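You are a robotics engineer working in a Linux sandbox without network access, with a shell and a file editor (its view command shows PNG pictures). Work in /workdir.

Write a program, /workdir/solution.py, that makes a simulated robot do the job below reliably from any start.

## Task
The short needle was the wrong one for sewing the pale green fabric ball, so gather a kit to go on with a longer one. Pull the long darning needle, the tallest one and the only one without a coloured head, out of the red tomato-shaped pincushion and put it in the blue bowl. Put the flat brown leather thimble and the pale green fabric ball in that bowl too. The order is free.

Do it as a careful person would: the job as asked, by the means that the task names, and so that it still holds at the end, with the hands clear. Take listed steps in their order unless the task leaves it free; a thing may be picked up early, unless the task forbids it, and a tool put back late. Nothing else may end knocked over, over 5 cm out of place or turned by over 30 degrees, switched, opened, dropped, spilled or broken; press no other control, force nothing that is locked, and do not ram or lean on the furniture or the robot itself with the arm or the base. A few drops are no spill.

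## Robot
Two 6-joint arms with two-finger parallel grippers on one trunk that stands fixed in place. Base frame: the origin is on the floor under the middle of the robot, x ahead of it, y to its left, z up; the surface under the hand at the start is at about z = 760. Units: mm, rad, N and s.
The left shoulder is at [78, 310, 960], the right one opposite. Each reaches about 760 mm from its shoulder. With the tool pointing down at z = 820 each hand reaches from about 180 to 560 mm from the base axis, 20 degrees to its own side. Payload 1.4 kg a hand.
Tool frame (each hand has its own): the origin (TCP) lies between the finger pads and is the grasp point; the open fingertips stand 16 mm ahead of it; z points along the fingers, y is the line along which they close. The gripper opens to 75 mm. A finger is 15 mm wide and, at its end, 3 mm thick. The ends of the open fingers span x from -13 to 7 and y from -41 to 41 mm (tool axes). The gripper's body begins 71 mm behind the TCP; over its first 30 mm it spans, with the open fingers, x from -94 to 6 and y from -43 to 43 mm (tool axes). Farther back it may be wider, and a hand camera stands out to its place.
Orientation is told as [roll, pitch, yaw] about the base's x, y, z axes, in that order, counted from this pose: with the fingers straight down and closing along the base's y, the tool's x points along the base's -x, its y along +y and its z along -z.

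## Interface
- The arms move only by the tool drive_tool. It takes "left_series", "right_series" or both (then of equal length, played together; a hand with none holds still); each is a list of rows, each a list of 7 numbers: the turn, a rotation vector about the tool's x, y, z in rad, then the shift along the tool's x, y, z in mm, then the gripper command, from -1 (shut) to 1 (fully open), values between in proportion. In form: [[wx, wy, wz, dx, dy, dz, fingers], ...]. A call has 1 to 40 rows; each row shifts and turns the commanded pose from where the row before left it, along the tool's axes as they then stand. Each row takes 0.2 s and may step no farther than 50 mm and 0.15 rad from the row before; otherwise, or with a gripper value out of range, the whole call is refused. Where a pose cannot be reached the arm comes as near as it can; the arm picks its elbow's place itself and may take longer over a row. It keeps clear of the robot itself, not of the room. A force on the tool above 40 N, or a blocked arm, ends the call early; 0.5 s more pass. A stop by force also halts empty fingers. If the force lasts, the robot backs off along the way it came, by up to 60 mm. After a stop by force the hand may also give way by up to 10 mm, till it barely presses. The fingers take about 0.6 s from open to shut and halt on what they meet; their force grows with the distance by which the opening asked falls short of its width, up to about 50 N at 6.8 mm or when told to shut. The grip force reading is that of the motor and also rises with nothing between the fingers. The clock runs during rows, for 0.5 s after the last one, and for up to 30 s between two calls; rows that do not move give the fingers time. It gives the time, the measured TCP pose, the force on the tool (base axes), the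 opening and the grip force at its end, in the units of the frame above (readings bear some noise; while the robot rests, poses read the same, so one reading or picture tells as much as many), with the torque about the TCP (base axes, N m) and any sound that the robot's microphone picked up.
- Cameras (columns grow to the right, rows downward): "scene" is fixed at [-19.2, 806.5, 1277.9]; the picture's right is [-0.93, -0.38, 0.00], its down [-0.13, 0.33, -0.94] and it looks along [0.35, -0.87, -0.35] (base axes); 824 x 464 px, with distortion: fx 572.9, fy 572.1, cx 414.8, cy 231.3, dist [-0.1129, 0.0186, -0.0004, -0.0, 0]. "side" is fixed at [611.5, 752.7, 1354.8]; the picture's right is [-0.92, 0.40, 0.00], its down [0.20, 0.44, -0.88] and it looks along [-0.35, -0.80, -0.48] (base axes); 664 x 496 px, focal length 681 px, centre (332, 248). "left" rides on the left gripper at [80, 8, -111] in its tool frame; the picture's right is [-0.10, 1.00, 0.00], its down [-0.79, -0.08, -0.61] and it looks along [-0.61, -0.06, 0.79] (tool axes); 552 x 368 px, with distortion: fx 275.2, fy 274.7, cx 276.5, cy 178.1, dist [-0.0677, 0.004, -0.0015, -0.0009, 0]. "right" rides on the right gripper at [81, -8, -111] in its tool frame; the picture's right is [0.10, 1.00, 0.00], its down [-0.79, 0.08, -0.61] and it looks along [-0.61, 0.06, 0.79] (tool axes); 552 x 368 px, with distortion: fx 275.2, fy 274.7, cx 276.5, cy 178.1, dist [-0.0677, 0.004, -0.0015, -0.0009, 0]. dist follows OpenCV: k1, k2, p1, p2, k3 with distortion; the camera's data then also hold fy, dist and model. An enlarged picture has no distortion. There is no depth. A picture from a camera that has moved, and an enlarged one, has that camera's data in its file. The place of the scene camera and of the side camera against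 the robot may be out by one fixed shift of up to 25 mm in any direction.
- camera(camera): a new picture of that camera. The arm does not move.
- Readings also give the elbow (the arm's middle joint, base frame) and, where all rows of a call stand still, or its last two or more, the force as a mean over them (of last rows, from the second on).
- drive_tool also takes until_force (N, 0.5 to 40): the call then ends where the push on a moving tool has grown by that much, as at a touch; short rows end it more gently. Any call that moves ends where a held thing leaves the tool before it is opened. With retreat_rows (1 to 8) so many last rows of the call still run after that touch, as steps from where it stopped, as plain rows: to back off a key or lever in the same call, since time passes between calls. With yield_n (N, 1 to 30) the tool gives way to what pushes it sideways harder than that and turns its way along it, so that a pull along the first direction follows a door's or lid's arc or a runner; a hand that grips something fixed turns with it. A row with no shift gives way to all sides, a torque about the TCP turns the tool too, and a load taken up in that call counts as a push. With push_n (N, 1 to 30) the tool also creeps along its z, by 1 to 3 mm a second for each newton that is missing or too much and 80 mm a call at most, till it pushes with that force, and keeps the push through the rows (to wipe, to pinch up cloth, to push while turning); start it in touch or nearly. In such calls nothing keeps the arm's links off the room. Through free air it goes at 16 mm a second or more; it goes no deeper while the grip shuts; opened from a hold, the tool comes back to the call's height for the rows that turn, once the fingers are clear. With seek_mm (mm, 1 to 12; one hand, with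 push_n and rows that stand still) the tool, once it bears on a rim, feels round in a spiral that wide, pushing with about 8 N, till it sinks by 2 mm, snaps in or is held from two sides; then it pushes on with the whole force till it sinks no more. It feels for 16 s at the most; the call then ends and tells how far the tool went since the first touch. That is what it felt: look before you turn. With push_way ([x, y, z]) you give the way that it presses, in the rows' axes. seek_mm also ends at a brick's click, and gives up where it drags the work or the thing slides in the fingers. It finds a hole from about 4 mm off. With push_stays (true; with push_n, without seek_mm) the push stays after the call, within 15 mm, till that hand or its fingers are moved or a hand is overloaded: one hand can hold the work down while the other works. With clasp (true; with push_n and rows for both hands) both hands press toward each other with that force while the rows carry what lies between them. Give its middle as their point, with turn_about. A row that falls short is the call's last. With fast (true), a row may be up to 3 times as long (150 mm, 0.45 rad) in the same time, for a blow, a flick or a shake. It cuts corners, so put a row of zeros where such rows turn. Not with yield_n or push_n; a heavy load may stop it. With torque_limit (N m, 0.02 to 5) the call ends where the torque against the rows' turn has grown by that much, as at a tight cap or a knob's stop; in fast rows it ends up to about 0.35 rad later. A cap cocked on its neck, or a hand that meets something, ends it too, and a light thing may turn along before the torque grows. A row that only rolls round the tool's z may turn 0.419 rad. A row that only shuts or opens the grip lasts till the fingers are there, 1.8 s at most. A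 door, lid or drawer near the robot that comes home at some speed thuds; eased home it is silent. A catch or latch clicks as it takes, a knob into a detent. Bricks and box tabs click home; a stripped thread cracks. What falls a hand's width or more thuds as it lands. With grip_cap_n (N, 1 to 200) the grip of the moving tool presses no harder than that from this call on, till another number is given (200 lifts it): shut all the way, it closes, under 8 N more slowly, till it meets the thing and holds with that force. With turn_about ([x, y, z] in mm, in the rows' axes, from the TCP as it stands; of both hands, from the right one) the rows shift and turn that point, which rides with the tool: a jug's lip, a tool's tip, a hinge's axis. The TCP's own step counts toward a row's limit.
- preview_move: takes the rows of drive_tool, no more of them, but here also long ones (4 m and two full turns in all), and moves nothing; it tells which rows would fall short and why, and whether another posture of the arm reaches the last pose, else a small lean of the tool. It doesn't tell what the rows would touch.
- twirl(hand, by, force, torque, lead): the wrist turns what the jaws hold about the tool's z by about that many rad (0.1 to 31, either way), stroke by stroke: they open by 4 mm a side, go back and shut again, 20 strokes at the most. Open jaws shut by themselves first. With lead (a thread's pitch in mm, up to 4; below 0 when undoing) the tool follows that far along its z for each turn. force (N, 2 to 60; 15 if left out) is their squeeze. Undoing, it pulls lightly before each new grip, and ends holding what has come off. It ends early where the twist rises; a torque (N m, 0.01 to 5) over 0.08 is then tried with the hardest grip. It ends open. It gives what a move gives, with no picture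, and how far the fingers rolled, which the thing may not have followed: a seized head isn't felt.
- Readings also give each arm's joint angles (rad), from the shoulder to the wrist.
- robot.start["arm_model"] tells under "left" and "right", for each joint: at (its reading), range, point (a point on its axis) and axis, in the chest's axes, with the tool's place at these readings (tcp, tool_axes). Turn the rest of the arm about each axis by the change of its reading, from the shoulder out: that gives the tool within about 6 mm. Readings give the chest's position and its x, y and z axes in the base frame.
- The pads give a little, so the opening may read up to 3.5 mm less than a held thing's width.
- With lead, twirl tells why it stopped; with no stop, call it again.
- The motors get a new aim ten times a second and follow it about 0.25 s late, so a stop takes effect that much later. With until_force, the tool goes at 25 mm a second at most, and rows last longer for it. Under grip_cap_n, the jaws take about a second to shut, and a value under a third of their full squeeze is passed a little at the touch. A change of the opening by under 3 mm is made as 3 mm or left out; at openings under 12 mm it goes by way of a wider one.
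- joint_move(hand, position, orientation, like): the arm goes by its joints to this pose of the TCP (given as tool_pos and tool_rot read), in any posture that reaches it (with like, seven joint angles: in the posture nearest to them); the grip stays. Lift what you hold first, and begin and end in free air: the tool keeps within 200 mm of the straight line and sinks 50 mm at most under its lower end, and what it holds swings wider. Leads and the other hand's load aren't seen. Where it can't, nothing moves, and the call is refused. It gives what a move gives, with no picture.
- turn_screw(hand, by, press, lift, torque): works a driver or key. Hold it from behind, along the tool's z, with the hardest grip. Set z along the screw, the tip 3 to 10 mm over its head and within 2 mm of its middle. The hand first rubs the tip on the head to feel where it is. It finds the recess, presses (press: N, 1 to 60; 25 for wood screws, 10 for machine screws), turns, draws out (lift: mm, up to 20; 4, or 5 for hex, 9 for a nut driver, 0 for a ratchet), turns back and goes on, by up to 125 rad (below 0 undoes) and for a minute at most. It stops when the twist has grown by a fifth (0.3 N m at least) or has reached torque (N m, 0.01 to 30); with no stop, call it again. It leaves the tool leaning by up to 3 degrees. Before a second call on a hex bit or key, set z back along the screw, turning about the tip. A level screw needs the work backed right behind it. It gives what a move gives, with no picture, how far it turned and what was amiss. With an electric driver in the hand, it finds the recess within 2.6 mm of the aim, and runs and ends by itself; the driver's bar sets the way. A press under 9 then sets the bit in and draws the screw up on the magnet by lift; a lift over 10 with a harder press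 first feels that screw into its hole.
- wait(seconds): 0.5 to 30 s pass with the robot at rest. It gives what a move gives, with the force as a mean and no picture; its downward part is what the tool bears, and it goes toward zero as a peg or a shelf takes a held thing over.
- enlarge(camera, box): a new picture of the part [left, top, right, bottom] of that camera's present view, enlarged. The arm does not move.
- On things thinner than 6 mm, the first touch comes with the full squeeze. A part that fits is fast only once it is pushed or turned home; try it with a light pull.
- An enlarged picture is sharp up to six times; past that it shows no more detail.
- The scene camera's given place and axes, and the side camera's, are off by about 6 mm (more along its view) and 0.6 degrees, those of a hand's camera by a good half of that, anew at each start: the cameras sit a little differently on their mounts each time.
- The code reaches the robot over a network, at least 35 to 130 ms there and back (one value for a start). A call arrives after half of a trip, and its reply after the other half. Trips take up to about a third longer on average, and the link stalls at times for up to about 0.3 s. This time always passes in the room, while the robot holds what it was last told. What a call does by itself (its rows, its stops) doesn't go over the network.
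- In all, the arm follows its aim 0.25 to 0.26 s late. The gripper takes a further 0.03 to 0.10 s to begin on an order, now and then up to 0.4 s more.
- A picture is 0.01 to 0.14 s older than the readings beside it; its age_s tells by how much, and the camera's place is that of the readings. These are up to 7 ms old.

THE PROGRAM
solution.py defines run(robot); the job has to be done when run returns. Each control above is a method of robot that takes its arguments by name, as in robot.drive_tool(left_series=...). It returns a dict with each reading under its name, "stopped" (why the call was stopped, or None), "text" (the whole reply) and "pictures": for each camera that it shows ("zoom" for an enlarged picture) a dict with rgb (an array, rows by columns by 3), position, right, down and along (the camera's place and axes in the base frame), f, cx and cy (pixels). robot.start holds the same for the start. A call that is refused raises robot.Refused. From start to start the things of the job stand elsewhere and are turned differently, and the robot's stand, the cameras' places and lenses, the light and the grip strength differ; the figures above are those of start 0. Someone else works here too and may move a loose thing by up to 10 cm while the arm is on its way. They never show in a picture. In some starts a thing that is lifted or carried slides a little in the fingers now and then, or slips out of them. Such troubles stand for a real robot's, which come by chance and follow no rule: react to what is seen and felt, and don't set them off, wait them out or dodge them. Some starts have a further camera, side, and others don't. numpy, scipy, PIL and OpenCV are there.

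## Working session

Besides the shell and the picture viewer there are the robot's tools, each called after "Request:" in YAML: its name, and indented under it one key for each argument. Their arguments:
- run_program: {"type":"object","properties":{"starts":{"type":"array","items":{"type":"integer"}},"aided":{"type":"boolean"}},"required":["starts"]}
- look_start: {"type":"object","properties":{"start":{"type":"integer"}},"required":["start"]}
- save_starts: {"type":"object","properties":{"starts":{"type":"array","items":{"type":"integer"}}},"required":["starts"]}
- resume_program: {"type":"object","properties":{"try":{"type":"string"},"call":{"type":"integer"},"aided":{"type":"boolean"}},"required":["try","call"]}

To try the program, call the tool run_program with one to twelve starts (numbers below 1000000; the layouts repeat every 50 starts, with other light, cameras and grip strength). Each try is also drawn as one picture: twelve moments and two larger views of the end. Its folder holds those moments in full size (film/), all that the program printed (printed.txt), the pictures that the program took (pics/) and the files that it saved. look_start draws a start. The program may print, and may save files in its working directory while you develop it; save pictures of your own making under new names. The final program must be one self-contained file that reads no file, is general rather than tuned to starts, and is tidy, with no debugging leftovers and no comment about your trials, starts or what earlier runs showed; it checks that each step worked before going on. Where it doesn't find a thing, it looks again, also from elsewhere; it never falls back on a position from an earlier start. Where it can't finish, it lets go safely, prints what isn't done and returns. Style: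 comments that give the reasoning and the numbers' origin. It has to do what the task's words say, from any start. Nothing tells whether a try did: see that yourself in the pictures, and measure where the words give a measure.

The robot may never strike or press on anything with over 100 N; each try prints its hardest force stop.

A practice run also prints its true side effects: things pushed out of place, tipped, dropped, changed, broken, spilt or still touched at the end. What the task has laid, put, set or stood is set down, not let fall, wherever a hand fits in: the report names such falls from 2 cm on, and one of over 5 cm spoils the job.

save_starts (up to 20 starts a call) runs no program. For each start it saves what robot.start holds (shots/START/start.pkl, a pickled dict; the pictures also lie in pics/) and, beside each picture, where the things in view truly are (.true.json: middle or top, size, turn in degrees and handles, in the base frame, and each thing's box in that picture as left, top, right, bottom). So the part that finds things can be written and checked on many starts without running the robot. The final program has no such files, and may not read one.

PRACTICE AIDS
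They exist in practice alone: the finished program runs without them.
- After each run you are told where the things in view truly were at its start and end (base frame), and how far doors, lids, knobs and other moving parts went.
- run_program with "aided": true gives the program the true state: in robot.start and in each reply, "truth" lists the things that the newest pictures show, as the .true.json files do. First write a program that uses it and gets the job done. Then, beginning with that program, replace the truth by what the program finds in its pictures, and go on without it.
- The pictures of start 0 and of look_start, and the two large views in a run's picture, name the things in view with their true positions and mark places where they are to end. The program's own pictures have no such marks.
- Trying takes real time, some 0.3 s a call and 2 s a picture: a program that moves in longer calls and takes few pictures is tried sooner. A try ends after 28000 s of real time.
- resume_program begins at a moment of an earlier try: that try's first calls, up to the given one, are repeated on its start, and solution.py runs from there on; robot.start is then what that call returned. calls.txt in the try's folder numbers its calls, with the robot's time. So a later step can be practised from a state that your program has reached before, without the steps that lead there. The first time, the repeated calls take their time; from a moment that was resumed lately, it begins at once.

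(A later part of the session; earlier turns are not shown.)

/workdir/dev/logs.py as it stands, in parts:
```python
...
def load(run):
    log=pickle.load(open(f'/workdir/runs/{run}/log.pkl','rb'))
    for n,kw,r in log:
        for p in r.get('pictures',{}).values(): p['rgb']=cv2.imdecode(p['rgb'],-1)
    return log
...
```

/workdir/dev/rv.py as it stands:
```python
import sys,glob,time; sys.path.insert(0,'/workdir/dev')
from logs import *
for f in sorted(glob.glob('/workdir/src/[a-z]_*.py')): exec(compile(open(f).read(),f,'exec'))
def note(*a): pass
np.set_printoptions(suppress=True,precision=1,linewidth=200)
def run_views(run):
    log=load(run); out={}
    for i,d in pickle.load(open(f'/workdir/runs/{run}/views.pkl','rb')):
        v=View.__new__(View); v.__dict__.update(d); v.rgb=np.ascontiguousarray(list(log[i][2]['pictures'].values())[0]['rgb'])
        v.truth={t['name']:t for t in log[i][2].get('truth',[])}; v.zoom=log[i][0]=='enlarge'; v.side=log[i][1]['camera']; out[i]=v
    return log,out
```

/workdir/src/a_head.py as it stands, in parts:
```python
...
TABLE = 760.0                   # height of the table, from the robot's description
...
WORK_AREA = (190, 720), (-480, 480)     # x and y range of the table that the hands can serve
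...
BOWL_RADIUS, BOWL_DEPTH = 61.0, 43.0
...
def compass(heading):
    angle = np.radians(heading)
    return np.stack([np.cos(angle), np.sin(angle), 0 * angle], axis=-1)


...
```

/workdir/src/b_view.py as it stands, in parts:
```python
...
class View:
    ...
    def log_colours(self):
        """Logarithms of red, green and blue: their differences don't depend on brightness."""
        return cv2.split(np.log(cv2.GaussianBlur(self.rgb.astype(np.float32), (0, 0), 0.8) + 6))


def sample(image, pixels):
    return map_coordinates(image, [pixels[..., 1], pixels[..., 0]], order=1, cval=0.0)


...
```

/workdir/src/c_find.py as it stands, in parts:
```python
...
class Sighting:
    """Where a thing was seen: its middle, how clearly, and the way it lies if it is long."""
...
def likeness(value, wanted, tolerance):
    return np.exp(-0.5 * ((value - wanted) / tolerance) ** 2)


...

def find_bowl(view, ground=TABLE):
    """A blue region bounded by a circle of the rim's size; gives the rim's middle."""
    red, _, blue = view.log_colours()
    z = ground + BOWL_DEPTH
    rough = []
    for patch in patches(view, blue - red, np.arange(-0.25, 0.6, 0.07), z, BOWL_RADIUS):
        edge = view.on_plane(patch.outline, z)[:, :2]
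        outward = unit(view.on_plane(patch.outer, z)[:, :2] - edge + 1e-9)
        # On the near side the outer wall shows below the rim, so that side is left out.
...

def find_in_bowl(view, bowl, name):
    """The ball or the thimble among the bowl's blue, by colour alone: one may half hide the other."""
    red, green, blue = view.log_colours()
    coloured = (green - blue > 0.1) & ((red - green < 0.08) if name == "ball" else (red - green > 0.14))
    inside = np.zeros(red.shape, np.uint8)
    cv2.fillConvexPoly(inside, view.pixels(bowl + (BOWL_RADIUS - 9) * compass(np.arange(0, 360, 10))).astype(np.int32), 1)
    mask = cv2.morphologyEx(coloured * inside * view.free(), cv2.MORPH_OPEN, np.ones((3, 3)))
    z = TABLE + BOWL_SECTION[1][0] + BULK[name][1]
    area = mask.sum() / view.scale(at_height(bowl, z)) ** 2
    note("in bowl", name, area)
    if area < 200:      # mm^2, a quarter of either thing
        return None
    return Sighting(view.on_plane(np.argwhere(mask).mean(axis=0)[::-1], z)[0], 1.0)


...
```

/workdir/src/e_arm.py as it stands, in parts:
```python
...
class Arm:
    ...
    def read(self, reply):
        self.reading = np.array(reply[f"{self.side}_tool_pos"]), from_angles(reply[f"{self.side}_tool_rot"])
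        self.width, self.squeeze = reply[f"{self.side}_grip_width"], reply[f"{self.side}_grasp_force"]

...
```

```bash
cd /workdir && cat src/d_needle.py
```

```text
# ------------------------------------------------------------------------------ finding the needle

class Streaks:
    """How much each pixel of a view looks like part of a needle, for each of 12 directions.

    Steel shows dark in one place and bright in the next, so all that counts is a thin
    stripe that differs in the same way from both its sides.
    """
    DIRECTIONS = 12

    def __init__(self, view, near):
        self.view = view
        colours = np.log(view.rgb.astype(np.float32) + 12)
        aside = max(2.0, 1.1 * view.scale(near))        # just clear of a needle 1 mm thick
        grid = np.mgrid[-12:13, -12:13][::-1].transpose(1, 2, 0)
        maps = []
        for angle in np.arange(self.DIRECTIONS) * np.pi / self.DIRECTIONS:
            along, across = grid @ [np.cos(angle), np.sin(angle)], grid @ [-np.sin(angle), np.cos(angle)]
            strokes = [likeness(along, 0, aside) * likeness(across, at, 0.6) for at in (0, -aside, aside)]
            middle, one, other = (cv2.filter2D(colours, -1, s / s.sum()) for s in strokes)
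            stripe = np.minimum(middle - one, middle - other).clip(0) + np.minimum(one - middle, other - middle).clip(0)
            # Saturated at a contrast of some 15 %, so that length counts rather than glare.
            maps.append(np.tanh(cv2.GaussianBlur(stripe.mean(axis=2), (0, 0), 0.8) / 0.12))
        self.maps = np.array(maps) * view.free()

    def along(self, lines):
        """The evidence at the points of straight lines, given as [..., point, xyz]."""
        pixels = self.view.pixels(lines)
        run = pixels[..., -1:, :] - pixels[..., :1, :]
        direction = np.round(np.arctan2(run[..., 1], run[..., 0]) / np.pi * self.DIRECTIONS) % self.DIRECTIONS
        where = np.broadcast_arrays(direction, pixels[..., 1], pixels[..., 0])
        return map_coordinates(self.maps, where, order=1)


def line_end(evidence):
    """Index at which a line that begins with clear evidence fades out."""
    return np.cumsum(evidence - 0.5 * np.median(evidence[:len(evidence) // 4])).argmax()


def find_standing_needle(views, cushion):
    """Top end and upward direction of the tallest shaft in the pincushion, or None.

    The pins' heads end 17 mm over the cushion and the needle 36 mm, so a steep line that all
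    views show from 10 to 30 mm over it can only be the needle.
    """
    level = cushion[2] + CUSHION_HEIGHT / 2 + 22
    streaks = [Streaks(view, at_height(cushion, level)) for view in views]
    rises = np.arange(-12.0, 9.0)

    def points(lines, rises):
        """Lines are given as x and y on the level and their two slopes."""
        flat = lines[..., None, :2] + lines[..., None, 2:] * rises[:, None]
        return np.concatenate([flat, np.broadcast_to(level + rises[:, None], flat[..., :1].shape)], axis=-1)

    def support(lines):
        each = np.array([s.along(points(lines, rises)) for s in streaks])
        halves = [each[..., :10].mean(axis=-1), each[..., 10:].mean(axis=-1)]
        return np.exp(np.log(np.concatenate(halves) + 0.02).mean(axis=0))

    # Where on the level do all views see a streak? Try every lean up to 35 degrees from there.
    spots = at_height(cushion, level) + np.pad(np.mgrid[-50:50:0.4, -50:50:0.4].T, ((0, 0), (0, 0), (0, 1)))
    common = np.prod([sample(s.maps.max(axis=0), s.view.pixels(spots)) for s in streaks], axis=0)
    peaks = np.flatnonzero(common == cv2.dilate(common, np.ones((3, 3))))
    spots = spots.reshape(-1, 3)[peaks[np.argsort(-common.flat[peaks])[:150]], :2]
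    slopes = np.mgrid[-0.7:0.71:0.05, -0.7:0.71:0.05].reshape(2, -1).T
    lines = np.concatenate(np.broadcast_arrays(spots[:, None], slopes), axis=-1).reshape(-1, 4)
    fits = [minimize(lambda line: -support(line), line, method="Nelder-Mead",
                     options={"initial_simplex": line + np.diag([0.5, 0.5, 0.04, 0.04, 0])[:, :4],
                              "xatol": 0.01, "fatol": 0.002})
            for line in lines[np.argsort(-support(lines))[:6]]]
    best = min(fits, key=lambda fit: fit.fun)
    shaft = points(best.x, np.arange(-12.0, 40.0, 0.5))
    top = shaft[line_end(np.mean([s.along(shaft) for s in streaks], axis=0))]
    if -best.fun < 0.25 or top[2] < level + 5:
        return None
    return top, unit(shaft[-1] - shaft[0])


def find_shaft(view, root, toward, sideways, play):
    """The needle near where one view should show it: its clearness, and its root and far end.

    The expected line runs from `root` to `toward`; each end may be off `sideways` by `play`.
    """
    streaks = Streaks(view, root)
    offsets = np.mgrid[-play:play:0.25, -2:2.1:0.5].reshape(2, -1).T.cumsum(axis=1)
    ends = np.array([root, toward]) + offsets[:, :, None] * sideways
    evidence = streaks.along(np.linspace(ends[:, 0], ends[:, 1], 40, axis=1))
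    support = np.sqrt(evidence[:, :20].mean(axis=1) * evidence[:, 20:].mean(axis=1))
    root, toward = ends[support.argmax()]
    shaft = root + unit(toward - root) * np.arange(0, NEEDLE_LENGTH, 0.5)[:, None]
    return support.max(), shaft[line_end(streaks.along(shaft))]


def find_lying_needle(view, middle, radius):
    """A straight streak of the needle's length, lying level with `middle` and within `radius` of it."""
    streaks = Streaks(view, middle)
    near = np.zeros(view.rgb.shape[:2], np.uint8)
    cv2.fillConvexPoly(near, view.pixels(middle + radius * compass(np.arange(0, 360, 10))).astype(np.int32), 1)
    third = view.scale(middle) * NEEDLE_LENGTH / 3
    pieces = cv2.HoughLinesP((streaks.maps.max(axis=0) > 0.4) * near, 1, np.pi / 360, int(third / 2),
                             minLineLength=third, maxLineGap=third / 5)
    if pieces is None:
        return None
    ends = view.on_plane(pieces.reshape(-1, 2), middle[2]).reshape(-1, 2, 3)
    headings = bearing((ends[:, 1] - ends[:, 0]).T)[:, None] + np.arange(-3, 3.1, 0.5)
    ways = compass(headings.ravel())
    lines = np.repeat(ends.mean(axis=1), headings.shape[1], axis=0)[:, None] + np.arange(-70, 71)[:, None] * ways[:, None]
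    # A needle ends; the mat's edge and the quilt's seams go on beyond its length.
    pattern = np.r_[np.full(12, -1 / 24), np.zeros(6), np.full(55, 1 / 55), np.zeros(6), np.full(12, -1 / 24)]
    scores = correlate1d(streaks.along(lines), pattern, axis=1, mode="constant")
    line, point = np.unravel_index(scores.argmax(), scores.shape)
    note("lying needle", scores.max(), lines[line, point], bearing(ways[line]), len(pieces))
    return Sighting(lines[line, point], scores.max(), bearing(ways[line])) if scores.max() > 0.4 else None
```

```bash
cd /workdir && cp -r src dev/src_010 && python3 dev/t3.py bowl '008*' '010*' '006*' && python3 - <<'E'
import re
s=open('src/c_find.py').read()
a=s.index('def find_bowl('); b=s.index('def find_in_bowl(')
new='''def fit_rim(view, images, guess):
    """The circle near a guess along which the images fall off outward: its share of sharp edge, middle and radius."""
    spokes, radii = compass(np.arange(0, 360, 6)), np.arange(44, 78, 0.5) 
    profiles = view.pixels(guess + radii[:, None, None] * spokes)
    shown = sample(view.free().astype(np.float32), profiles) > 0.9
    values = np.array([sample(image, profiles) for image in images])
    # The step is taken over 2 mm, and is clear from 15 % on.
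    steps = np.tanh((np.roll(values, 2, axis=1) - np.roll(values, -2, axis=1)).max(axis=0) / 0.15) * shown
    circles = np.mgrid[-5:5.1, -5:5.1, BOWL_RADIUS - 6:BOWL_RADIUS + 6.1].reshape(3, -1).T
    on_circle = np.searchsorted(radii, circles[:, 2:] + circles[:, :2] @ spokes[:, :2].T), np.arange(len(spokes))
    edges = steps[on_circle].sum(axis=1)
    best = edges.argmax()
    return edges[best], shown[on_circle][best].sum(), guess + [*circles[best, :2], 0], circles[best, 2]


def find_bowl(view, ground=TABLE):
    """A sharp circle of the rim's size with blue inside; gives the rim's middle.

    The rim is bluer than wood, and lighter than the quilt's blue and its own outer wall.
    """
    red, green, blue = view.log_colours()
    free = view.free().astype(np.float32)
    # A map of the rim's level in cells of 2 mm, and on it the look of a bowl round each cell.
    cells = np.stack(np.meshgrid(*(np.arange(low - 70, high + 70, 2.0) for low, high in WORK_AREA),
                                 ground + BOWL_DEPTH, indexing="ij"), axis=-1)[:, :, 0]
    pixels = view.pixels(cells)
    shown = (sample(free, pixels) > 0.9).astype(np.float32)
    offsets = np.mgrid[-70:71:2.0, -70:71:2.0]
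    distance = np.hypot(*offsets) + 1e-9
    disc, ring = (distance < BOWL_RADIUS - 6) * 1.0, likeness(distance, BOWL_RADIUS, 3)

    def mean_over(kernel, image):
        """Mean over the part in view; less than a third in view counts as a third."""
        return cv2.filter2D(image * shown, -1, kernel) / np.maximum(cv2.filter2D(shown, -1, np.abs(kernel)), np.abs(kernel).sum() / 3)

    blues = mean_over(disc, sample(np.float32((blue - red > 0.05) & (green - red > 0)), pixels))
    inward = 0
    for image in (blue, blue - red):
        slope = np.gradient(sample(image, pixels))
        slope = slope / (np.hypot(*slope) + 0.05) * cv2.erode(shown, np.ones((3, 3)))
        inward = inward - sum(mean_over(ring * offset / distance, part) for offset, part in zip(offsets, slope))
    looks = np.maximum(inward, 0) * blues ** 2
    peaks = np.flatnonzero((looks == cv2.dilate(looks, np.ones((15, 15)))) & (looks > 0.02))
    for peak in peaks[np.argsort(-looks.flat[peaks])[:3]]:
        edges, count, place, radius = fit_rim(view, (blue, blue - red), cells.reshape(-1, 3)[peak])
        s = Sighting(place, (edges / max(count, 30)) ** 2 * blues.flat[peak] ** 2, whole=count > 33)
        s.dbg = (looks.flat[peak], edges / max(count, 30), blues.flat[peak], count, radius)
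        yield s


'''
open('src/c_find.py','w').write(s[:a]+new+s[b:])
E
time python3 dev/t3.py bowl '008*' '010*' '006*'
```

```text
Traceback (most recent call last):
  File "/workdir/dev/t3.py", line 10, in <module>
    log,V=run_views(run[5:]); n={}; last={}
          ~~~~~~~~~^^^^^^^^^
  File "/workdir/dev/rv.py", line 8, in run_views
    for i,d in pickle.load(open(f'/workdir/runs/{run}/views.pkl','rb')):
                           ~~~~^^^^^^^^^^^^^^^^^^^^^^^^^^^^^^^^^^^^^^^
FileNotFoundError: [Errno 2] No such file or directory: '/workdir/runs/006_start1/views.pkl'
Traceback (most recent call last):
  File "/workdir/dev/t3.py", line 10, in <module>
    log,V=run_views(run[5:]); n={}; last={}
          ~~~~~~~~~^^^^^^^^^
  File "/workdir/dev/rv.py", line 8, in run_views
    for i,d in pickle.load(open(f'/workdir/runs/{run}/views.pkl','rb')):
                           ~~~~^^^^^^^^^^^^^^^^^^^^^^^^^^^^^^^^^^^^^^^
FileNotFoundError: [Errno 2] No such file or directory: '/workdir/runs/006_start1/views.pkl'

real	0m0.344s
user	0m0.507s
sys	0m0.041s
```

View /workdir/dev/m.png

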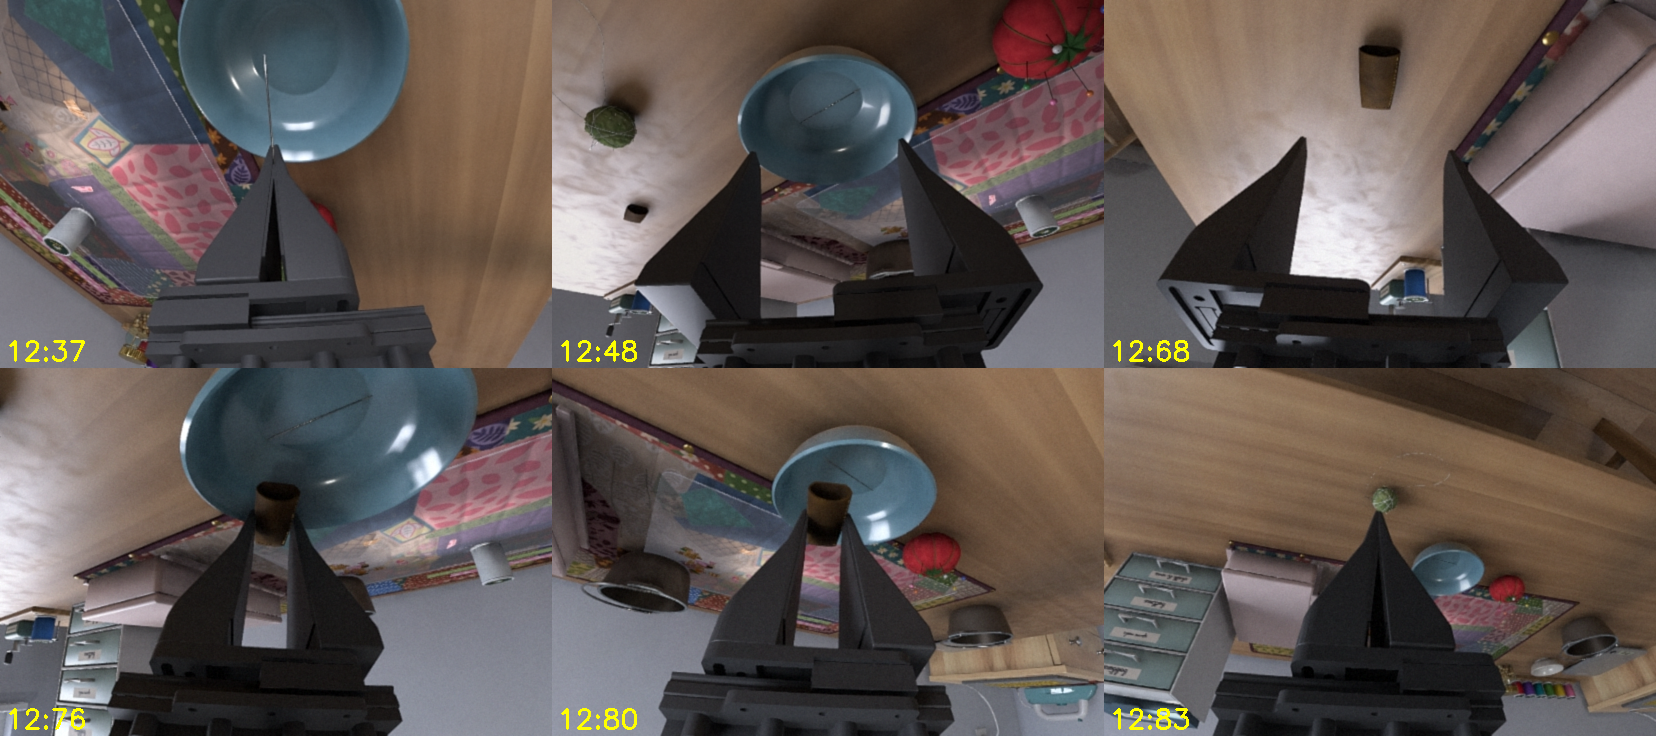

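```bash
cd /workdir && python3 dev/t3.py bowl '008*' '010*' | cut -c1-400; python3 - <<'E'
import re
s=open('src/c_find.py').read()
a=s.index('def find_bowl('); b=s.index('def find_in_bowl(')
new='''def fit_rim(view, images, guess):
    """The circle near a guess along which the images fall off outward: its share of sharp edge, middle and radius."""
    spokes, radii = compass(np.arange(0, 360, 6)), np.arange(44, 78, 0.5) 
    profiles = view.pixels(guess + radii[:, None, None] * spokes)
    shown = sample(view.free().astype(np.float32), profiles) > 0.9
    values = np.array([sample(image, profiles) for image in images])
    # The step is taken over 2 mm, and is clear from 15 % on.
    steps = np.tanh((np.roll(values, 2, axis=1) - np.roll(values, -2, axis=1)).max(axis=0) / 0.15) * shown
    circles = np.mgrid[-5:5.1, -5:5.1, BOWL_RADIUS - 6:BOWL_RADIUS + 6.1].reshape(3, -1).T
    on_circle = np.searchsorted(radii, circles[:, 2:] + circles[:, :2] @ spokes[:, :2].T), np.arange(len(spokes))
    edges = steps[on_circle].sum(axis=1)
    best = edges.argmax()
    return edges[best], shown[on_circle][best].sum(), guess + [*circles[best, :2], 0], circles[best, 2]


def find_bowl(view, ground=TABLE):
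    """A sharp circle of the rim's size with blue inside; gives the rim's middle.

    The rim is bluer than wood, and lighter than the quilt's blue and its own outer wall.
    """
    red, green, blue = view.log_colours()
    free = view.free().astype(np.float32)
    # A map of the rim's level in cells of 2 mm, and on it the look of a bowl round each cell.
    cells = np.stack(np.meshgrid(*(np.arange(low - 70, high + 70, 2.0) for low, high in WORK_AREA),
                                 ground + BOWL_DEPTH, indexing="ij"), axis=-1)[:, :, 0]
    pixels = view.pixels(cells)
    shown = (sample(free, pixels) > 0.9).astype(np.float32)
    offsets = np.mgrid[-70:71:2.0, -70:71:2.0]
    distance = np.hypot(*offsets) + 1e-9
    disc, ring = (distance < BOWL_RADIUS - 6) * 1.0, likeness(distance, BOWL_RADIUS, 3)

    def mean_over(kernel, image):
        """Mean over the part in view; less than a third in view counts as a third."""
        return cv2.filter2D(image * shown, -1, kernel) / np.maximum(cv2.filter2D(shown, -1, np.abs(kernel)), np.abs(kernel).sum() / 3)

    blues = mean_over(disc, sample(np.float32((blue - red > 0.05) & (green - red > 0)), pixels))
    inward = 0
    for image in (blue, blue - red):
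        slope = np.gradient(sample(image, pixels))
        slope = slope / (np.hypot(*slope) + 0.05) * cv2.erode(shown, np.ones((3, 3)))
        inward = inward - sum(mean_over(ring * offset / distance, part) for offset, part in zip(offsets, slope))
    looks = np.maximum(inward, 0) * blues ** 2
    peaks = np.flatnonzero((looks == cv2.dilate(looks, np.ones((15, 15)))) & (looks > 0.02))
    for peak in peaks[np.argsort(-looks.flat[peaks])[:3]]:
        edges, count, place, radius = fit_rim(view, (blue, blue - red), cells.reshape(-1, 3)[peak])
        s = Sighting(place, (edges / max(count, 30)) ** 2 * blues.flat[peak] ** 2, whole=count > 33)
        s.dbg = (looks.flat[peak], edges / max(count, 30), blues.flat[peak], count, radius)
        yield s


'''
open('src/c_find.py','w').write(s[:a]+new+s[b:])
E
time python3 dev/t3.py bowl '008*' '010*'
```

```text
true 155 [0.0, 0.0, 0.0, 0.16, 0.62, 0.94] err [ 7.9 15.7] head [14. 84. 88.]
 T 0.00 5:117 []; T 0.00 12:80 []; T 0.00 12:99 []; T 0.00 12:137 []; T 0.00 12:210 []; T 0.00 12:307 []; T 0.00 12:329 []; T 0.00 12:380 [];
false 20
 F 0.45 5:117 []; F 0.35 12:628 []; F 0.23 3:45 []; F 0.13 2:27 []; F 0.12 2:44 []; F 0.11 2:42 []; F 0.11 2:89 []; F 0.10 8:52 [];
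true 155 [0.0, 0.45, 0.53, 0.59, 0.68, 0.93] err [ 8.5 14.9] head [14. 84. 88.]
 T 0.00 5:117 []; T 0.26 3:70 [0.92, 0.55, 0.93, 53.0, 58.0]; T 0.30 5:96 [1.04, 0.56, 0.97, 41.0, 59.0]; T 0.41 12:76 [0.37, 0.7, 0.9, 43.0, 66.0]; T 0.41 12:210 [0.96, 0.64, 1.0, 26.0, 64.0]; T 0.44 12:9 [0.83, 0.67, 0.99, 60.0, 59.0]; T 0.45 4:131 [0.53, 0.85, 0.79, 52.0, 64.0]; T 0.45 12:72 [0.69, 0.88, 0.76, 51.0, 62.0];
false 306
 F 0.45 2:68 [1.51, 0.69, 0.97, 29.0, 56.0]; F 0.32 3:45 [0.95, 0.62, 0.92, 24.0, 55.0]; F 0.22 2:68 [1.02, 0.48, 0.98, 27.0, 59.0]; F 0.21 2:27 [1.07, 0.47, 0.98, 27.0, 65.0]; F 0.21 8:84 [0.35, 0.54, 0.85, 52.0, 62.0]; F 0.19 12:9 [0.43, 0.45, 0.96, 49.0, 61.0]; F 0.19 2:44 [0.37, 0.49, 0.88, 45.0, 64.0]; F 0.19 2:76 [0.45, 0.49, 0.89, 44.0, 66.0];
real	0m50.238s
user	0m49.584s
sys	0m0.840s
```

View /workdir/dev/m.png

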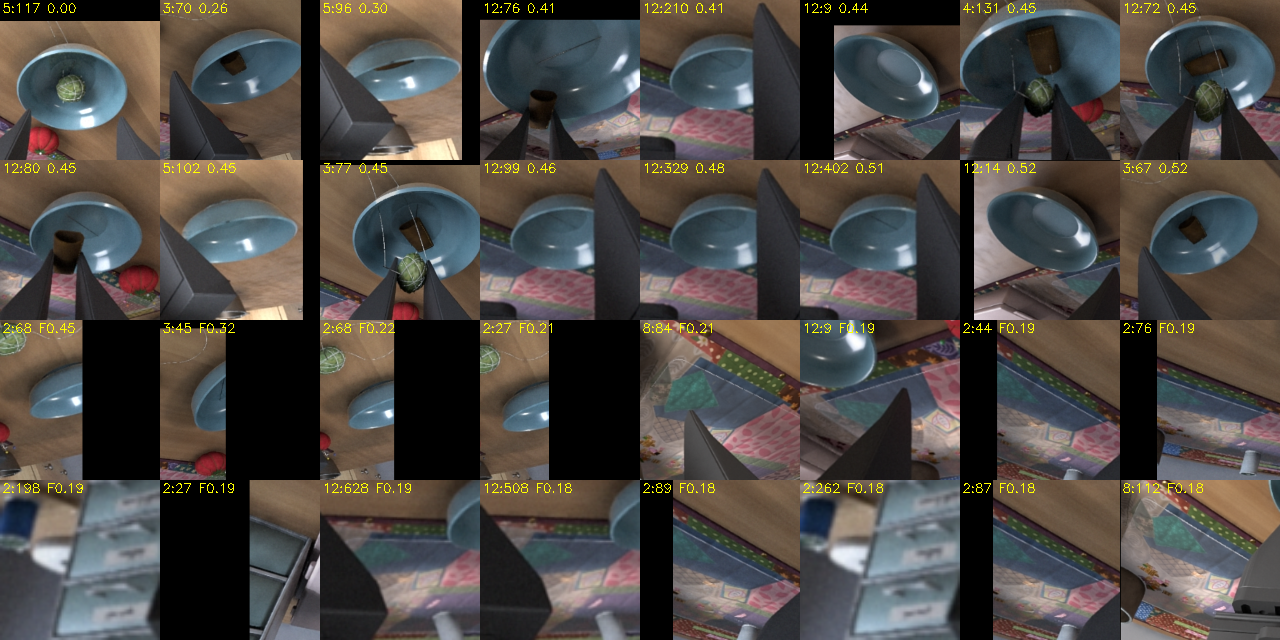

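```bash
cd /workdir && cat > dev/moves.py <<'E'
import sys,pickle,numpy as np
# moves.py RUN... : when things truly moved (aided runs)
for run in sys.argv[1:]:
    log=pickle.load(open(f'/workdir/runs/{run}/log.pkl','rb')); last={}; out=[]
    for i,(n,k,r) in enumerate(log):
        for t in r.get('truth',[]):
            if 'centre' not in t: continue
            c=np.array(t['centre'],float); y=t.get('yaw',0)
            if t['name'] in last and t['name'] not in ('leather thimble','fabric ball','darning needle','threaded needle'):
                c0,y0,i0=last[t['name']]
                if np.linalg.norm(c-c0)>2 or abs((y-y0+180)%360-180)>3: out.append(f"{t['name']}[{i0}-{i}] {(c-c0).round().tolist()} {(y-y0+180)%360-180:.0f}deg")
            last[t['name']]=(c,y,i)
    print(run,'; '.join(out)[:600])
E
python3 dev/moves.py $(ls runs | grep -E '^(007|008|010)'); grep -E "set down|down |touch|grip " runs/010_start5/notes.txt
python3 - <<'E'
import pickle,numpy as np
from scipy.spatial.transform import Rotation as Ro
def fa(r): return Ro.from_euler("xyz", r).as_matrix() @ np.diag([-1.0, 1.0, -1.0])
np.set_printoptions(suppress=True,precision=1,linewidth=200)
for run in ['010_start2','010_start4']:
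    log=pickle.load(open(f'/workdir/runs/{run}/log.pkl','rb'))
    aim={s:[np.array(log[0][2][s+'_tool_pos']),fa(log[0][2][s+'_tool_rot'])] for s in('left','right')}; dead=set()
    for i,(n,k,r) in enumerate(log[:75]):
        if n!='drive_tool': continue
        s='left' if 'left_series' in k else 'right'
        if 'push_n' in k: dead.add(s)
        if s in dead: continue
        p0=aim[s][0].copy()
        for row in k[s+'_series']:
            aim[s][0]=aim[s][0]+aim[s][1]@row[3:6]; aim[s][1]=aim[s][1]@Ro.from_rotvec(row[:3]).as_matrix()
        if run=='010_start4': print(i,s[0],'step',aim[s][0]-p0,'lag',np.array(r[s+'_tool_pos'])-aim[s][0],'F',r[s+'_force'],'rot',np.degrees(Ro.from_matrix(fa(r[s+'_tool_rot'])@aim[s][1].T).as_rotvec()))
E
```

```text
007_start0 finished fabric bead[0-0] [0.0, 29.0, 0.0] 0deg; finished fabric bead[0-0] [0.0, 28.0, 0.0] 0deg; finished fabric bead[0-0] [25.0, -42.0, 0.0] 0deg; finished fabric bead[0-0] [0.0, 28.0, 0.0] 0deg; finished fabric bead[0-1] [-25.0, -43.0, 0.0] 0deg; finished fabric bead[1-1] [0.0, 29.0, 0.0] 0deg; finished fabric bead[1-1] [0.0, 28.0, 0.0] 0deg; finished fabric bead[1-1] [25.0, -42.0, 0.0] 0deg; finished fabric bead[1-1] [0.0, 28.0, 0.0] 0deg; stray fabric scrap[4-4] [76.0, 85.0, 0.0] 0deg; finished fabric bead[1-4] [-25.0, -43.0, 0.0] 0deg; thread spool[3-4] [189.0, 759.0, -6.0] -136deg; fini
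008_start1 stray fabric scrap[8-8] [76.0, 85.0, 0.0] 0deg; stray fabric scrap[8-8] [23.0, -67.0, 0.0] 0deg; stray fabric scrap[8-8] [7.0, 3.0, 0.0] 0deg; fabric scrap[8-8] [39.0, 39.0, 0.0] 0deg; fabric scrap[8-8] [-7.0, -15.0, 0.0] 0deg; fabric scrap[8-8] [-13.0, -14.0, 0.0] 0deg; fabric scrap[8-8] [-4.0, -8.0, 0.0] 0deg; glass-headed pin[9-9] [-4.0, 18.0, -2.0] -51deg; glass-headed pin[9-9] [16.0, 11.0, 2.0] -52deg; glass-headed pin[9-9] [2.0, -42.0, -2.0] 154deg; glass-headed pin[9-9] [18.0, 8.0, 2.0] 52deg; glass-headed pin[9-9] [9.0, 17.0, -2.0] 51deg; stray fabric scrap[8-9] [-106.0, -21.0, 0.0] 0d
008_start12 stray fabric scrap[8-8] [76.0, 85.0, 0.0] 0deg; stray fabric scrap[8-8] [23.0, -67.0, 0.0] 0deg; stray fabric scrap[8-8] [7.0, 3.0, 0.0] 0deg; stray fabric scrap[8-8] [8.0, 18.0, 0.0] 0deg; fabric scrap[8-8] [39.0, 39.0, 0.0] 0deg; fabric scrap[8-8] [-7.0, -15.0, 0.0] 0deg; fabric scrap[8-8] [-27.0, -29.0, 0.0] 0deg; fabric scrap[8-8] [14.0, 15.0, 0.0] 0deg; glass-headed pin[9-9] [12.0, 29.0, 0.0] -103deg; glass-headed pin[9-9] [20.0, -34.0, 0.0] -154deg; glass-headed pin[9-9] [-36.0, 24.0, -2.0] -154deg; glass-headed pin[9-9] [18.0, -32.0, 0.0] 102deg; glass-headed pin[9-9] [27.0, 25.0, 0.0] 
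008_start2 glass-headed pin[9-9] [-12.0, -29.0, 0.0] 103deg; glass-headed pin[9-9] [-4.0, 18.0, -2.0] -51deg; glass-headed pin[9-9] [36.0, -23.0, 2.0] 154deg; glass-headed pin[9-9] [-18.0, -8.0, -2.0] -52deg; glass-headed pin[9-9] [27.0, 25.0, 0.0] 103deg; glass-headed pin[9-10] [-29.0, 17.0, 2.0] 103deg; glass-headed pin[10-10] [-16.0, -11.0, -2.0] 52deg; glass-headed pin[10-10] [4.0, -18.0, 2.0] 51deg; glass-headed pin[10-10] [41.0, 12.0, -2.0] 154deg; glass-headed pin[10-10] [-27.0, -25.0, 0.0] -103deg; glass-headed pin[10-10] [18.0, 8.0, 2.0] 52deg; glass-headed pin[10-11] [-20.0, 34.0, 0.0] 154deg; 
008_start3 stray fabric scrap[8-8] [76.0, 85.0, 0.0] 0deg; stray fabric scrap[8-8] [23.0, -67.0, 0.0] 0deg; stray fabric scrap[8-8] [7.0, 3.0, 0.0] 0deg; fabric scrap[8-8] [18.0, 18.0, 0.0] 0deg; fabric scrap[8-8] [21.0, 21.0, 0.0] 0deg; stray fabric scrap[8-8] [11.0, 2.0, 0.0] 0deg; glass-headed pin[9-9] [-16.0, -10.0, -2.0] 52deg; glass-headed pin[9-9] [4.0, -19.0, 2.0] 51deg; glass-headed pin[9-9] [32.0, -5.0, 0.0] 103deg; glass-headed pin[9-9] [-18.0, -8.0, -2.0] -52deg; glass-headed pin[9-9] [27.0, 25.0, 0.0] 103deg; stray fabric scrap[8-9] [-117.0, -23.0, 0.0] 0deg; stray fabric scrap[9-9] [76.0, 8
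008_start4 stray fabric scrap[8-8] [76.0, 85.0, 0.0] 0deg; finished fabric bead[8-8] [25.0, 14.0, 0.0] 0deg; glass-headed pin[9-9] [12.0, 29.0, 0.0] -103deg; glass-headed pin[9-9] [-16.0, -11.0, -2.0] 52deg; glass-headed pin[9-9] [18.0, -31.0, 0.0] 102deg; glass-headed pin[9-9] [18.0, 8.0, 2.0] 52deg; glass-headed pin[9-9] [9.0, 17.0, -2.0] 51deg; stray fabric scrap[8-9] [-76.0, -85.0, 0.0] 0deg; stray fabric scrap[9-9] [76.0, 85.0, 0.0] 0deg; glass-headed pin[9-10] [-29.0, 17.0, 2.0] 103deg; glass-headed pin[10-10] [-16.0, -11.0, -2.0] 52deg; glass-headed pin[10-10] [45.0, -6.0, 0.0] -155deg; glass-head
008_start5 stray fabric scrap[8-8] [76.0, 85.0, 0.0] 0deg; stray fabric scrap[8-8] [23.0, -67.0, 0.0] 0deg; stray fabric scrap[8-8] [7.0, 3.0, 0.0] 0deg; fabric scrap[8-8] [-7.0, -15.0, 0.0] 0deg; fabric scrap[8-8] [-13.0, -14.0, 0.0] 0deg; fabric scrap[8-8] [-4.0, -8.0, 0.0] 0deg; stray fabric scrap[8-8] [8.0, -29.0, 0.0] 0deg; glass-headed pin[9-9] [12.0, 29.0, 0.0] -103deg; glass-headed pin[9-9] [20.0, -34.0, 0.0] -154deg; glass-headed pin[9-9] [-36.0, 23.0, -2.0] -154deg; glass-headed pin[9-9] [18.0, -31.0, 0.0] 102deg; glass-headed pin[9-9] [27.0, 25.0, 0.0] 103deg; stray fabric scrap[8-9] [-114.0, 
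008_start6 stray fabric scrap[4-4] [76.0, 85.0, 0.0] 0deg; stray fabric scrap[4-5] [-76.0, -85.0, 0.0] 0deg; stray fabric scrap[5-5] [76.0, 85.0, 0.0] 0deg; stray fabric scrap[5-6] [-76.0, -85.0, 0.0] 0deg; glass-headed pin[7-7] [16.0, 10.0, 2.0] -52deg; glass-headed pin[8-8] [-16.0, -10.0, -2.0] 52deg; stray fabric scrap[8-8] [76.0, 85.0, 0.0] 0deg; thread spool[7-8] [189.0, 759.0, -6.0] -136deg; stray fabric scrap[8-8] [23.0, -67.0, 0.0] 0deg; stray fabric scrap[8-8] [15.0, 21.0, 0.0] 0deg; stray fabric scrap[8-8] [-8.0, -18.0, 0.0] 0deg; glass-headed pin[8-9] [16.0, 10.0, 2.0] -52deg; glass-headed pin
008_start8 finished fabric bead[0-0] [0.0, 29.0, 0.0] 0deg; finished fabric bead[0-0] [0.0, 28.0, 0.0] 0deg; finished fabric bead[0-0] [25.0, -42.0, 0.0] 0deg; finished fabric bead[0-0] [0.0, 28.0, 0.0] 0deg; finished fabric bead[0-1] [-25.0, -43.0, 0.0] 0deg; finished fabric bead[1-1] [0.0, 29.0, 0.0] 0deg; finished fabric bead[1-1] [0.0, 28.0, 0.0] 0deg; finished fabric bead[1-1] [25.0, -42.0, 0.0] 0deg; finished fabric bead[1-1] [0.0, 28.0, 0.0] 0deg; fabric scrap[4-4] [5.0, -5.0, 0.0] 0deg; fabric scrap[4-4] [10.0, 7.0, 0.0] 0deg; fabric scrap[4-4] [4.0, 8.0, 0.0] 0deg; thread spool[4-4] [189.0, 759.
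010_start12 stray fabric scrap[12-12] [76.0, 85.0, 0.0] 0deg; stray fabric scrap[12-12] [23.0, -67.0, 0.0] 0deg; stray fabric scrap[12-12] [7.0, 3.0, 0.0] 0deg; stray fabric scrap[12-12] [8.0, 18.0, 0.0] 0deg; fabric scrap[12-12] [39.0, 39.0, 0.0] 0deg; fabric scrap[12-12] [-34.0, -44.0, 0.0] 0deg; stray fabric scrap[12-13] [-114.0, -39.0, 0.0] 0deg; stray fabric scrap[13-13] [76.0, 85.0, 0.0] 0deg; stray fabric scrap[13-13] [23.0, -67.0, 0.0] 0deg; stray fabric scrap[13-13] [7.0, 3.0, 0.0] 0deg; stray fabric scrap[13-13] [8.0, 18.0, 0.0] 0deg; fabric scrap[12-13] [-5.0, 5.0, 0.0] 0deg; fabric scrap[13-13
010_start2 stray fabric scrap[9-12] [76.0, 85.0, 0.0] 0deg; glass-headed pin[14-14] [4.0, -18.0, 2.0] 51deg; glass-headed pin[14-14] [12.0, 29.0, 0.0] -103deg; glass-headed pin[14-14] [2.0, -42.0, -2.0] 154deg; glass-headed pin[14-14] [18.0, 8.0, 2.0] 52deg; glass-headed pin[14-14] [9.0, 17.0, -2.0] 51deg; glass-headed pin[14-15] [-29.0, 17.0, 2.0] 103deg; glass-headed pin[15-15] [-16.0, -11.0, -2.0] 52deg; glass-headed pin[15-15] [4.0, -18.0, 2.0] 51deg; glass-headed pin[15-15] [41.0, 12.0, -2.0] 154deg; glass-headed pin[15-15] [-9.0, -17.0, 2.0] -51deg; glass-headed pin[15-15] [-18.0, -8.0, -2.0] -52de
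010_start4 stray fabric scrap[12-12] [76.0, 85.0, 0.0] 0deg; finished fabric bead[12-12] [25.0, 14.0, 0.0] 0deg; stray fabric scrap[12-13] [-76.0, -85.0, 0.0] 0deg; stray fabric scrap[13-13] [76.0, 85.0, 0.0] 0deg; finished fabric bead[12-13] [-25.0, -14.0, 0.0] 0deg; finished fabric bead[13-13] [25.0, 14.0, 0.0] 0deg; glass-headed pin[14-14] [4.0, -18.0, 2.0] 51deg; glass-headed pin[14-14] [12.0, 29.0, 0.0] -103deg; glass-headed pin[14-14] [2.0, -42.0, -2.0] 154deg; glass-headed pin[14-14] [18.0, 8.0, 2.0] 52deg; glass-headed pin[14-14] [9.0, 17.0, -2.0] 51deg; stray fabric scrap[13-14] [-76.0, -85.0, 0
010_start5 stray fabric scrap[12-12] [76.0, 85.0, 0.0] 0deg; stray fabric scrap[12-12] [23.0, -67.0, 0.0] 0deg; stray fabric scrap[12-12] [7.0, 3.0, 0.0] 0deg; fabric scrap[12-12] [-20.0, -29.0, 0.0] 0deg; fabric scrap[12-12] [13.0, 14.0, 0.0] 0deg; fabric scrap[12-12] [-17.0, -22.0, 0.0] 0deg; stray fabric scrap[12-12] [8.0, -29.0, 0.0] 0deg; stray fabric scrap[12-13] [-114.0, 8.0, 0.0] 0deg; stray fabric scrap[13-13] [76.0, 85.0, 0.0] 0deg; stray fabric scrap[13-13] [23.0, -67.0, 0.0] 0deg; stray fabric scrap[13-13] [7.0, 3.0, 0.0] 0deg; fabric scrap[12-13] [24.0, 37.0, 0.0] 0deg; fabric scrap[13-13] [
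[37] set down needle [22.   7.3 -6.1] axes z [-0.  -0.2 -1. ] x [-0.9 -0.5  0.2]
[42] down needle [  2.1  -1.2 -12.9] middle z 780.85 0.00 45.40
[71] touch thimble [-0.6  0.9  0.8]
[72] grip thimble 19.20 15.90 [ 1.5  2.3 -0.1]
[76] set down thimble [ -9.8   3.3 -16.6] axes z [ 0.3  0.1 -0.9] x [-0.9  0.1 -0.3]
[81] down thimble [  1.8   2.7 -12.3] middle z 776.55 18.80 16.70
[99] touch ball [-0.3 -1.1  0.5]
[100] grip ball 25.60 16.10 [ 0.8  1.3 -0.2]
[104] set down ball [  6.4 -12.2  -9. ] axes z [ 0.5  0.2 -0.9] x [-0.9 -0.1 -0.5]
[109] down ball [  1.6   1.8 -17.9] middle z 790.62 24.40 15.90
1 r step [ -25.5 -243.4   -4.7] lag [-3.2  1.9 -0.2] F [-3.1, 1.2, -2.5] rot [-0.1  0.3  0. ]
2 l step [  26.7 -276.4    7.2] lag [-2.5  3.6 -1.3] F [-2.4, 2.5, -1.8] rot [-0.1  0.6 -0.1]
5 l step [ 80. -20. -30.] lag [-1.7 -1.1  1.5] F [-3.5, 1.3, -0.6] rot [-0.5  0.2 -0.2]
8 l step [ -30. -110.   10.] lag [0.4 2.5 1.8] F [-6.5, 5.2, -4.3] rot [-0.2 -0.3 -0.2]
11 l step [0. 0. 0.] lag [0.6 1.8 1.5] F [-0.4, 1.0, -0.2] rot [-0.  -0.1 -0.1]
12 l step [178.4 124.7 -92.2] lag [-0.5 -1.2  3.7] F [-11.6, 2.4, -1.9] rot [ 0.1 -0.4 -0.1]
15 l step [36.  42.3 -5. ] lag [-0.7 -2.6 -6.6] F [-0.2, -0.6, -0.1] rot [0.4 0.8 0.3]
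18 l step [-13.8 -48.    0. ] lag [-1.3  1.4 -7.2] F [2.4, -0.6, -0.5] rot [ 0.2  0.9 -0.1]
21 l step [-13.8 -48.    0. ] lag [-1.4  1.3 -4.1] F [-2.3, 1.8, -1.3] rot [ 0.1  0.3 -0. ]
24 l step [57.9 79.3  3.4] lag [-3.  -2.1 -2.8] F [-0.5, 0.7, -0.1] rot [ 0.1  0.8 -0.6]
25 l step [ -4.8  -7.5 -25.5] lag [1.8 0.6 7.6] F [-0.4, 0.2, 2.2] rot [ 0.  -0.4 -0.4]
28 l step [ -5.4  -6.  -26.4] lag [1.2 0.7 5.6] F [-3.2, 1.5, 2.8] rot [-0.  -0.3 -0.4]
29 l step [-0.8 -2.3 -5.6] lag [1.6 0.7 6.9] F [0.5, 0.3, 2.6] rot [-0.1 -0.5 -0.5]
30 l step [-0.3  0.  -1.3] lag [1.8 0.5 5. ] F [-0.3, 1.5, 1.0] rot [-0.1 -0.3 -0.4]
31 l step [-0.2  0.1  1.9] lag [2.1 0.1 3.2] F [1.1, 0.9, 0.7] rot [-0.1 -0.3 -0.4]
32 l step [-0.2  0.4  1.8] lag [ 2.2 -0.2  1.5] F [1.6, 0.0, 0.1] rot [-0.1 -0.3 -0.4]
33 l step [0. 0. 0.] lag [1.9 0.1 1.2] F [-0.1, 0.4, 0.4] rot [-0.  -0.3 -0.2]
34 l step [14.1 22.2 75.5] lag [ -2.1  -1.8 -12. ] F [0.3, 0.1, -2.7] rot [0.4 0.7 0.2]
37 l step [-104.3 -178.9  -12. ] lag [3.8 0.3 7.8] F [-0.2, 1.5, 1.2] rot [-0.  -1.3 -0.2]
38 l step [  0.   -0.  -55.3] lag [3.9 1.4 8.4] F [0.3, -0.9, 3.1] rot [ 0.1 -1.1  0. ]
41 l step [  1.8  -4.7 -19.5] lag [1.9 1.2 8.2] F [0.7, 0.3, 2.3] rot [ 0.1 -1.  -0.1]
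42 l step [ -1.9  -1.2 -24.2] lag [3.2 1.7 6.7] F [-3.9, 1.9, 2.0] rot [ 0.1 -0.9 -0.1]
55 r step [ 30. 230.  10.] lag [-1.6 -3.  -0.1] F [-1.7, -2.5, -1.4] rot [-0.1  0.5  0.1]
58 r step [ 80.  20. -30.] lag [0.6 3.8 5.9] F [-2.5, -0.8, 1.0] rot [ 0.5 -0.2  0.1]
61 r step [-30. 110.  10.] lag [ 0.5 -0.6  1.7] F [0.1, 0.0, 0.5] rot [ 0.2 -0.3  0. ]
64 r step [0. 0. 0.] lag [0.3 0.  1.8] F [-1.6, -1.5, -0.3] rot [ 0.2 -0.2  0.2]
65 r step [ 166.9 -143.2  -92.6] lag [-0.3  3.6  5.4] F [-6.7, -1.5, -1.3] rot [ 0.2 -0.6  0.1]
68 r step [ 38.1  -1.6 -25. ] lag [-0.1  1.8  4.9] F [-7.9, -0.1, -0.8] rot [-0.2 -0.4 -0.1]
69 r step [  0.    0.  -28.2] lag [2.  0.3 7.9] F [-0.8, 0.0, 2.0] rot [-0.2 -0.6 -0. ]
72 r step [ -1.3   1.2 -30. ] lag [ 2.8 -0.1  8.2] F [5.4, 0.9, 1.0] rot [-0.1 -1.1  0. ]
73 r step [ -2.8   0.1 -26.2] lag [2.3 0.1 6.6] F [6.6, 0.8, 0.0] rot [-0.1 -0.9 -0. ]
```

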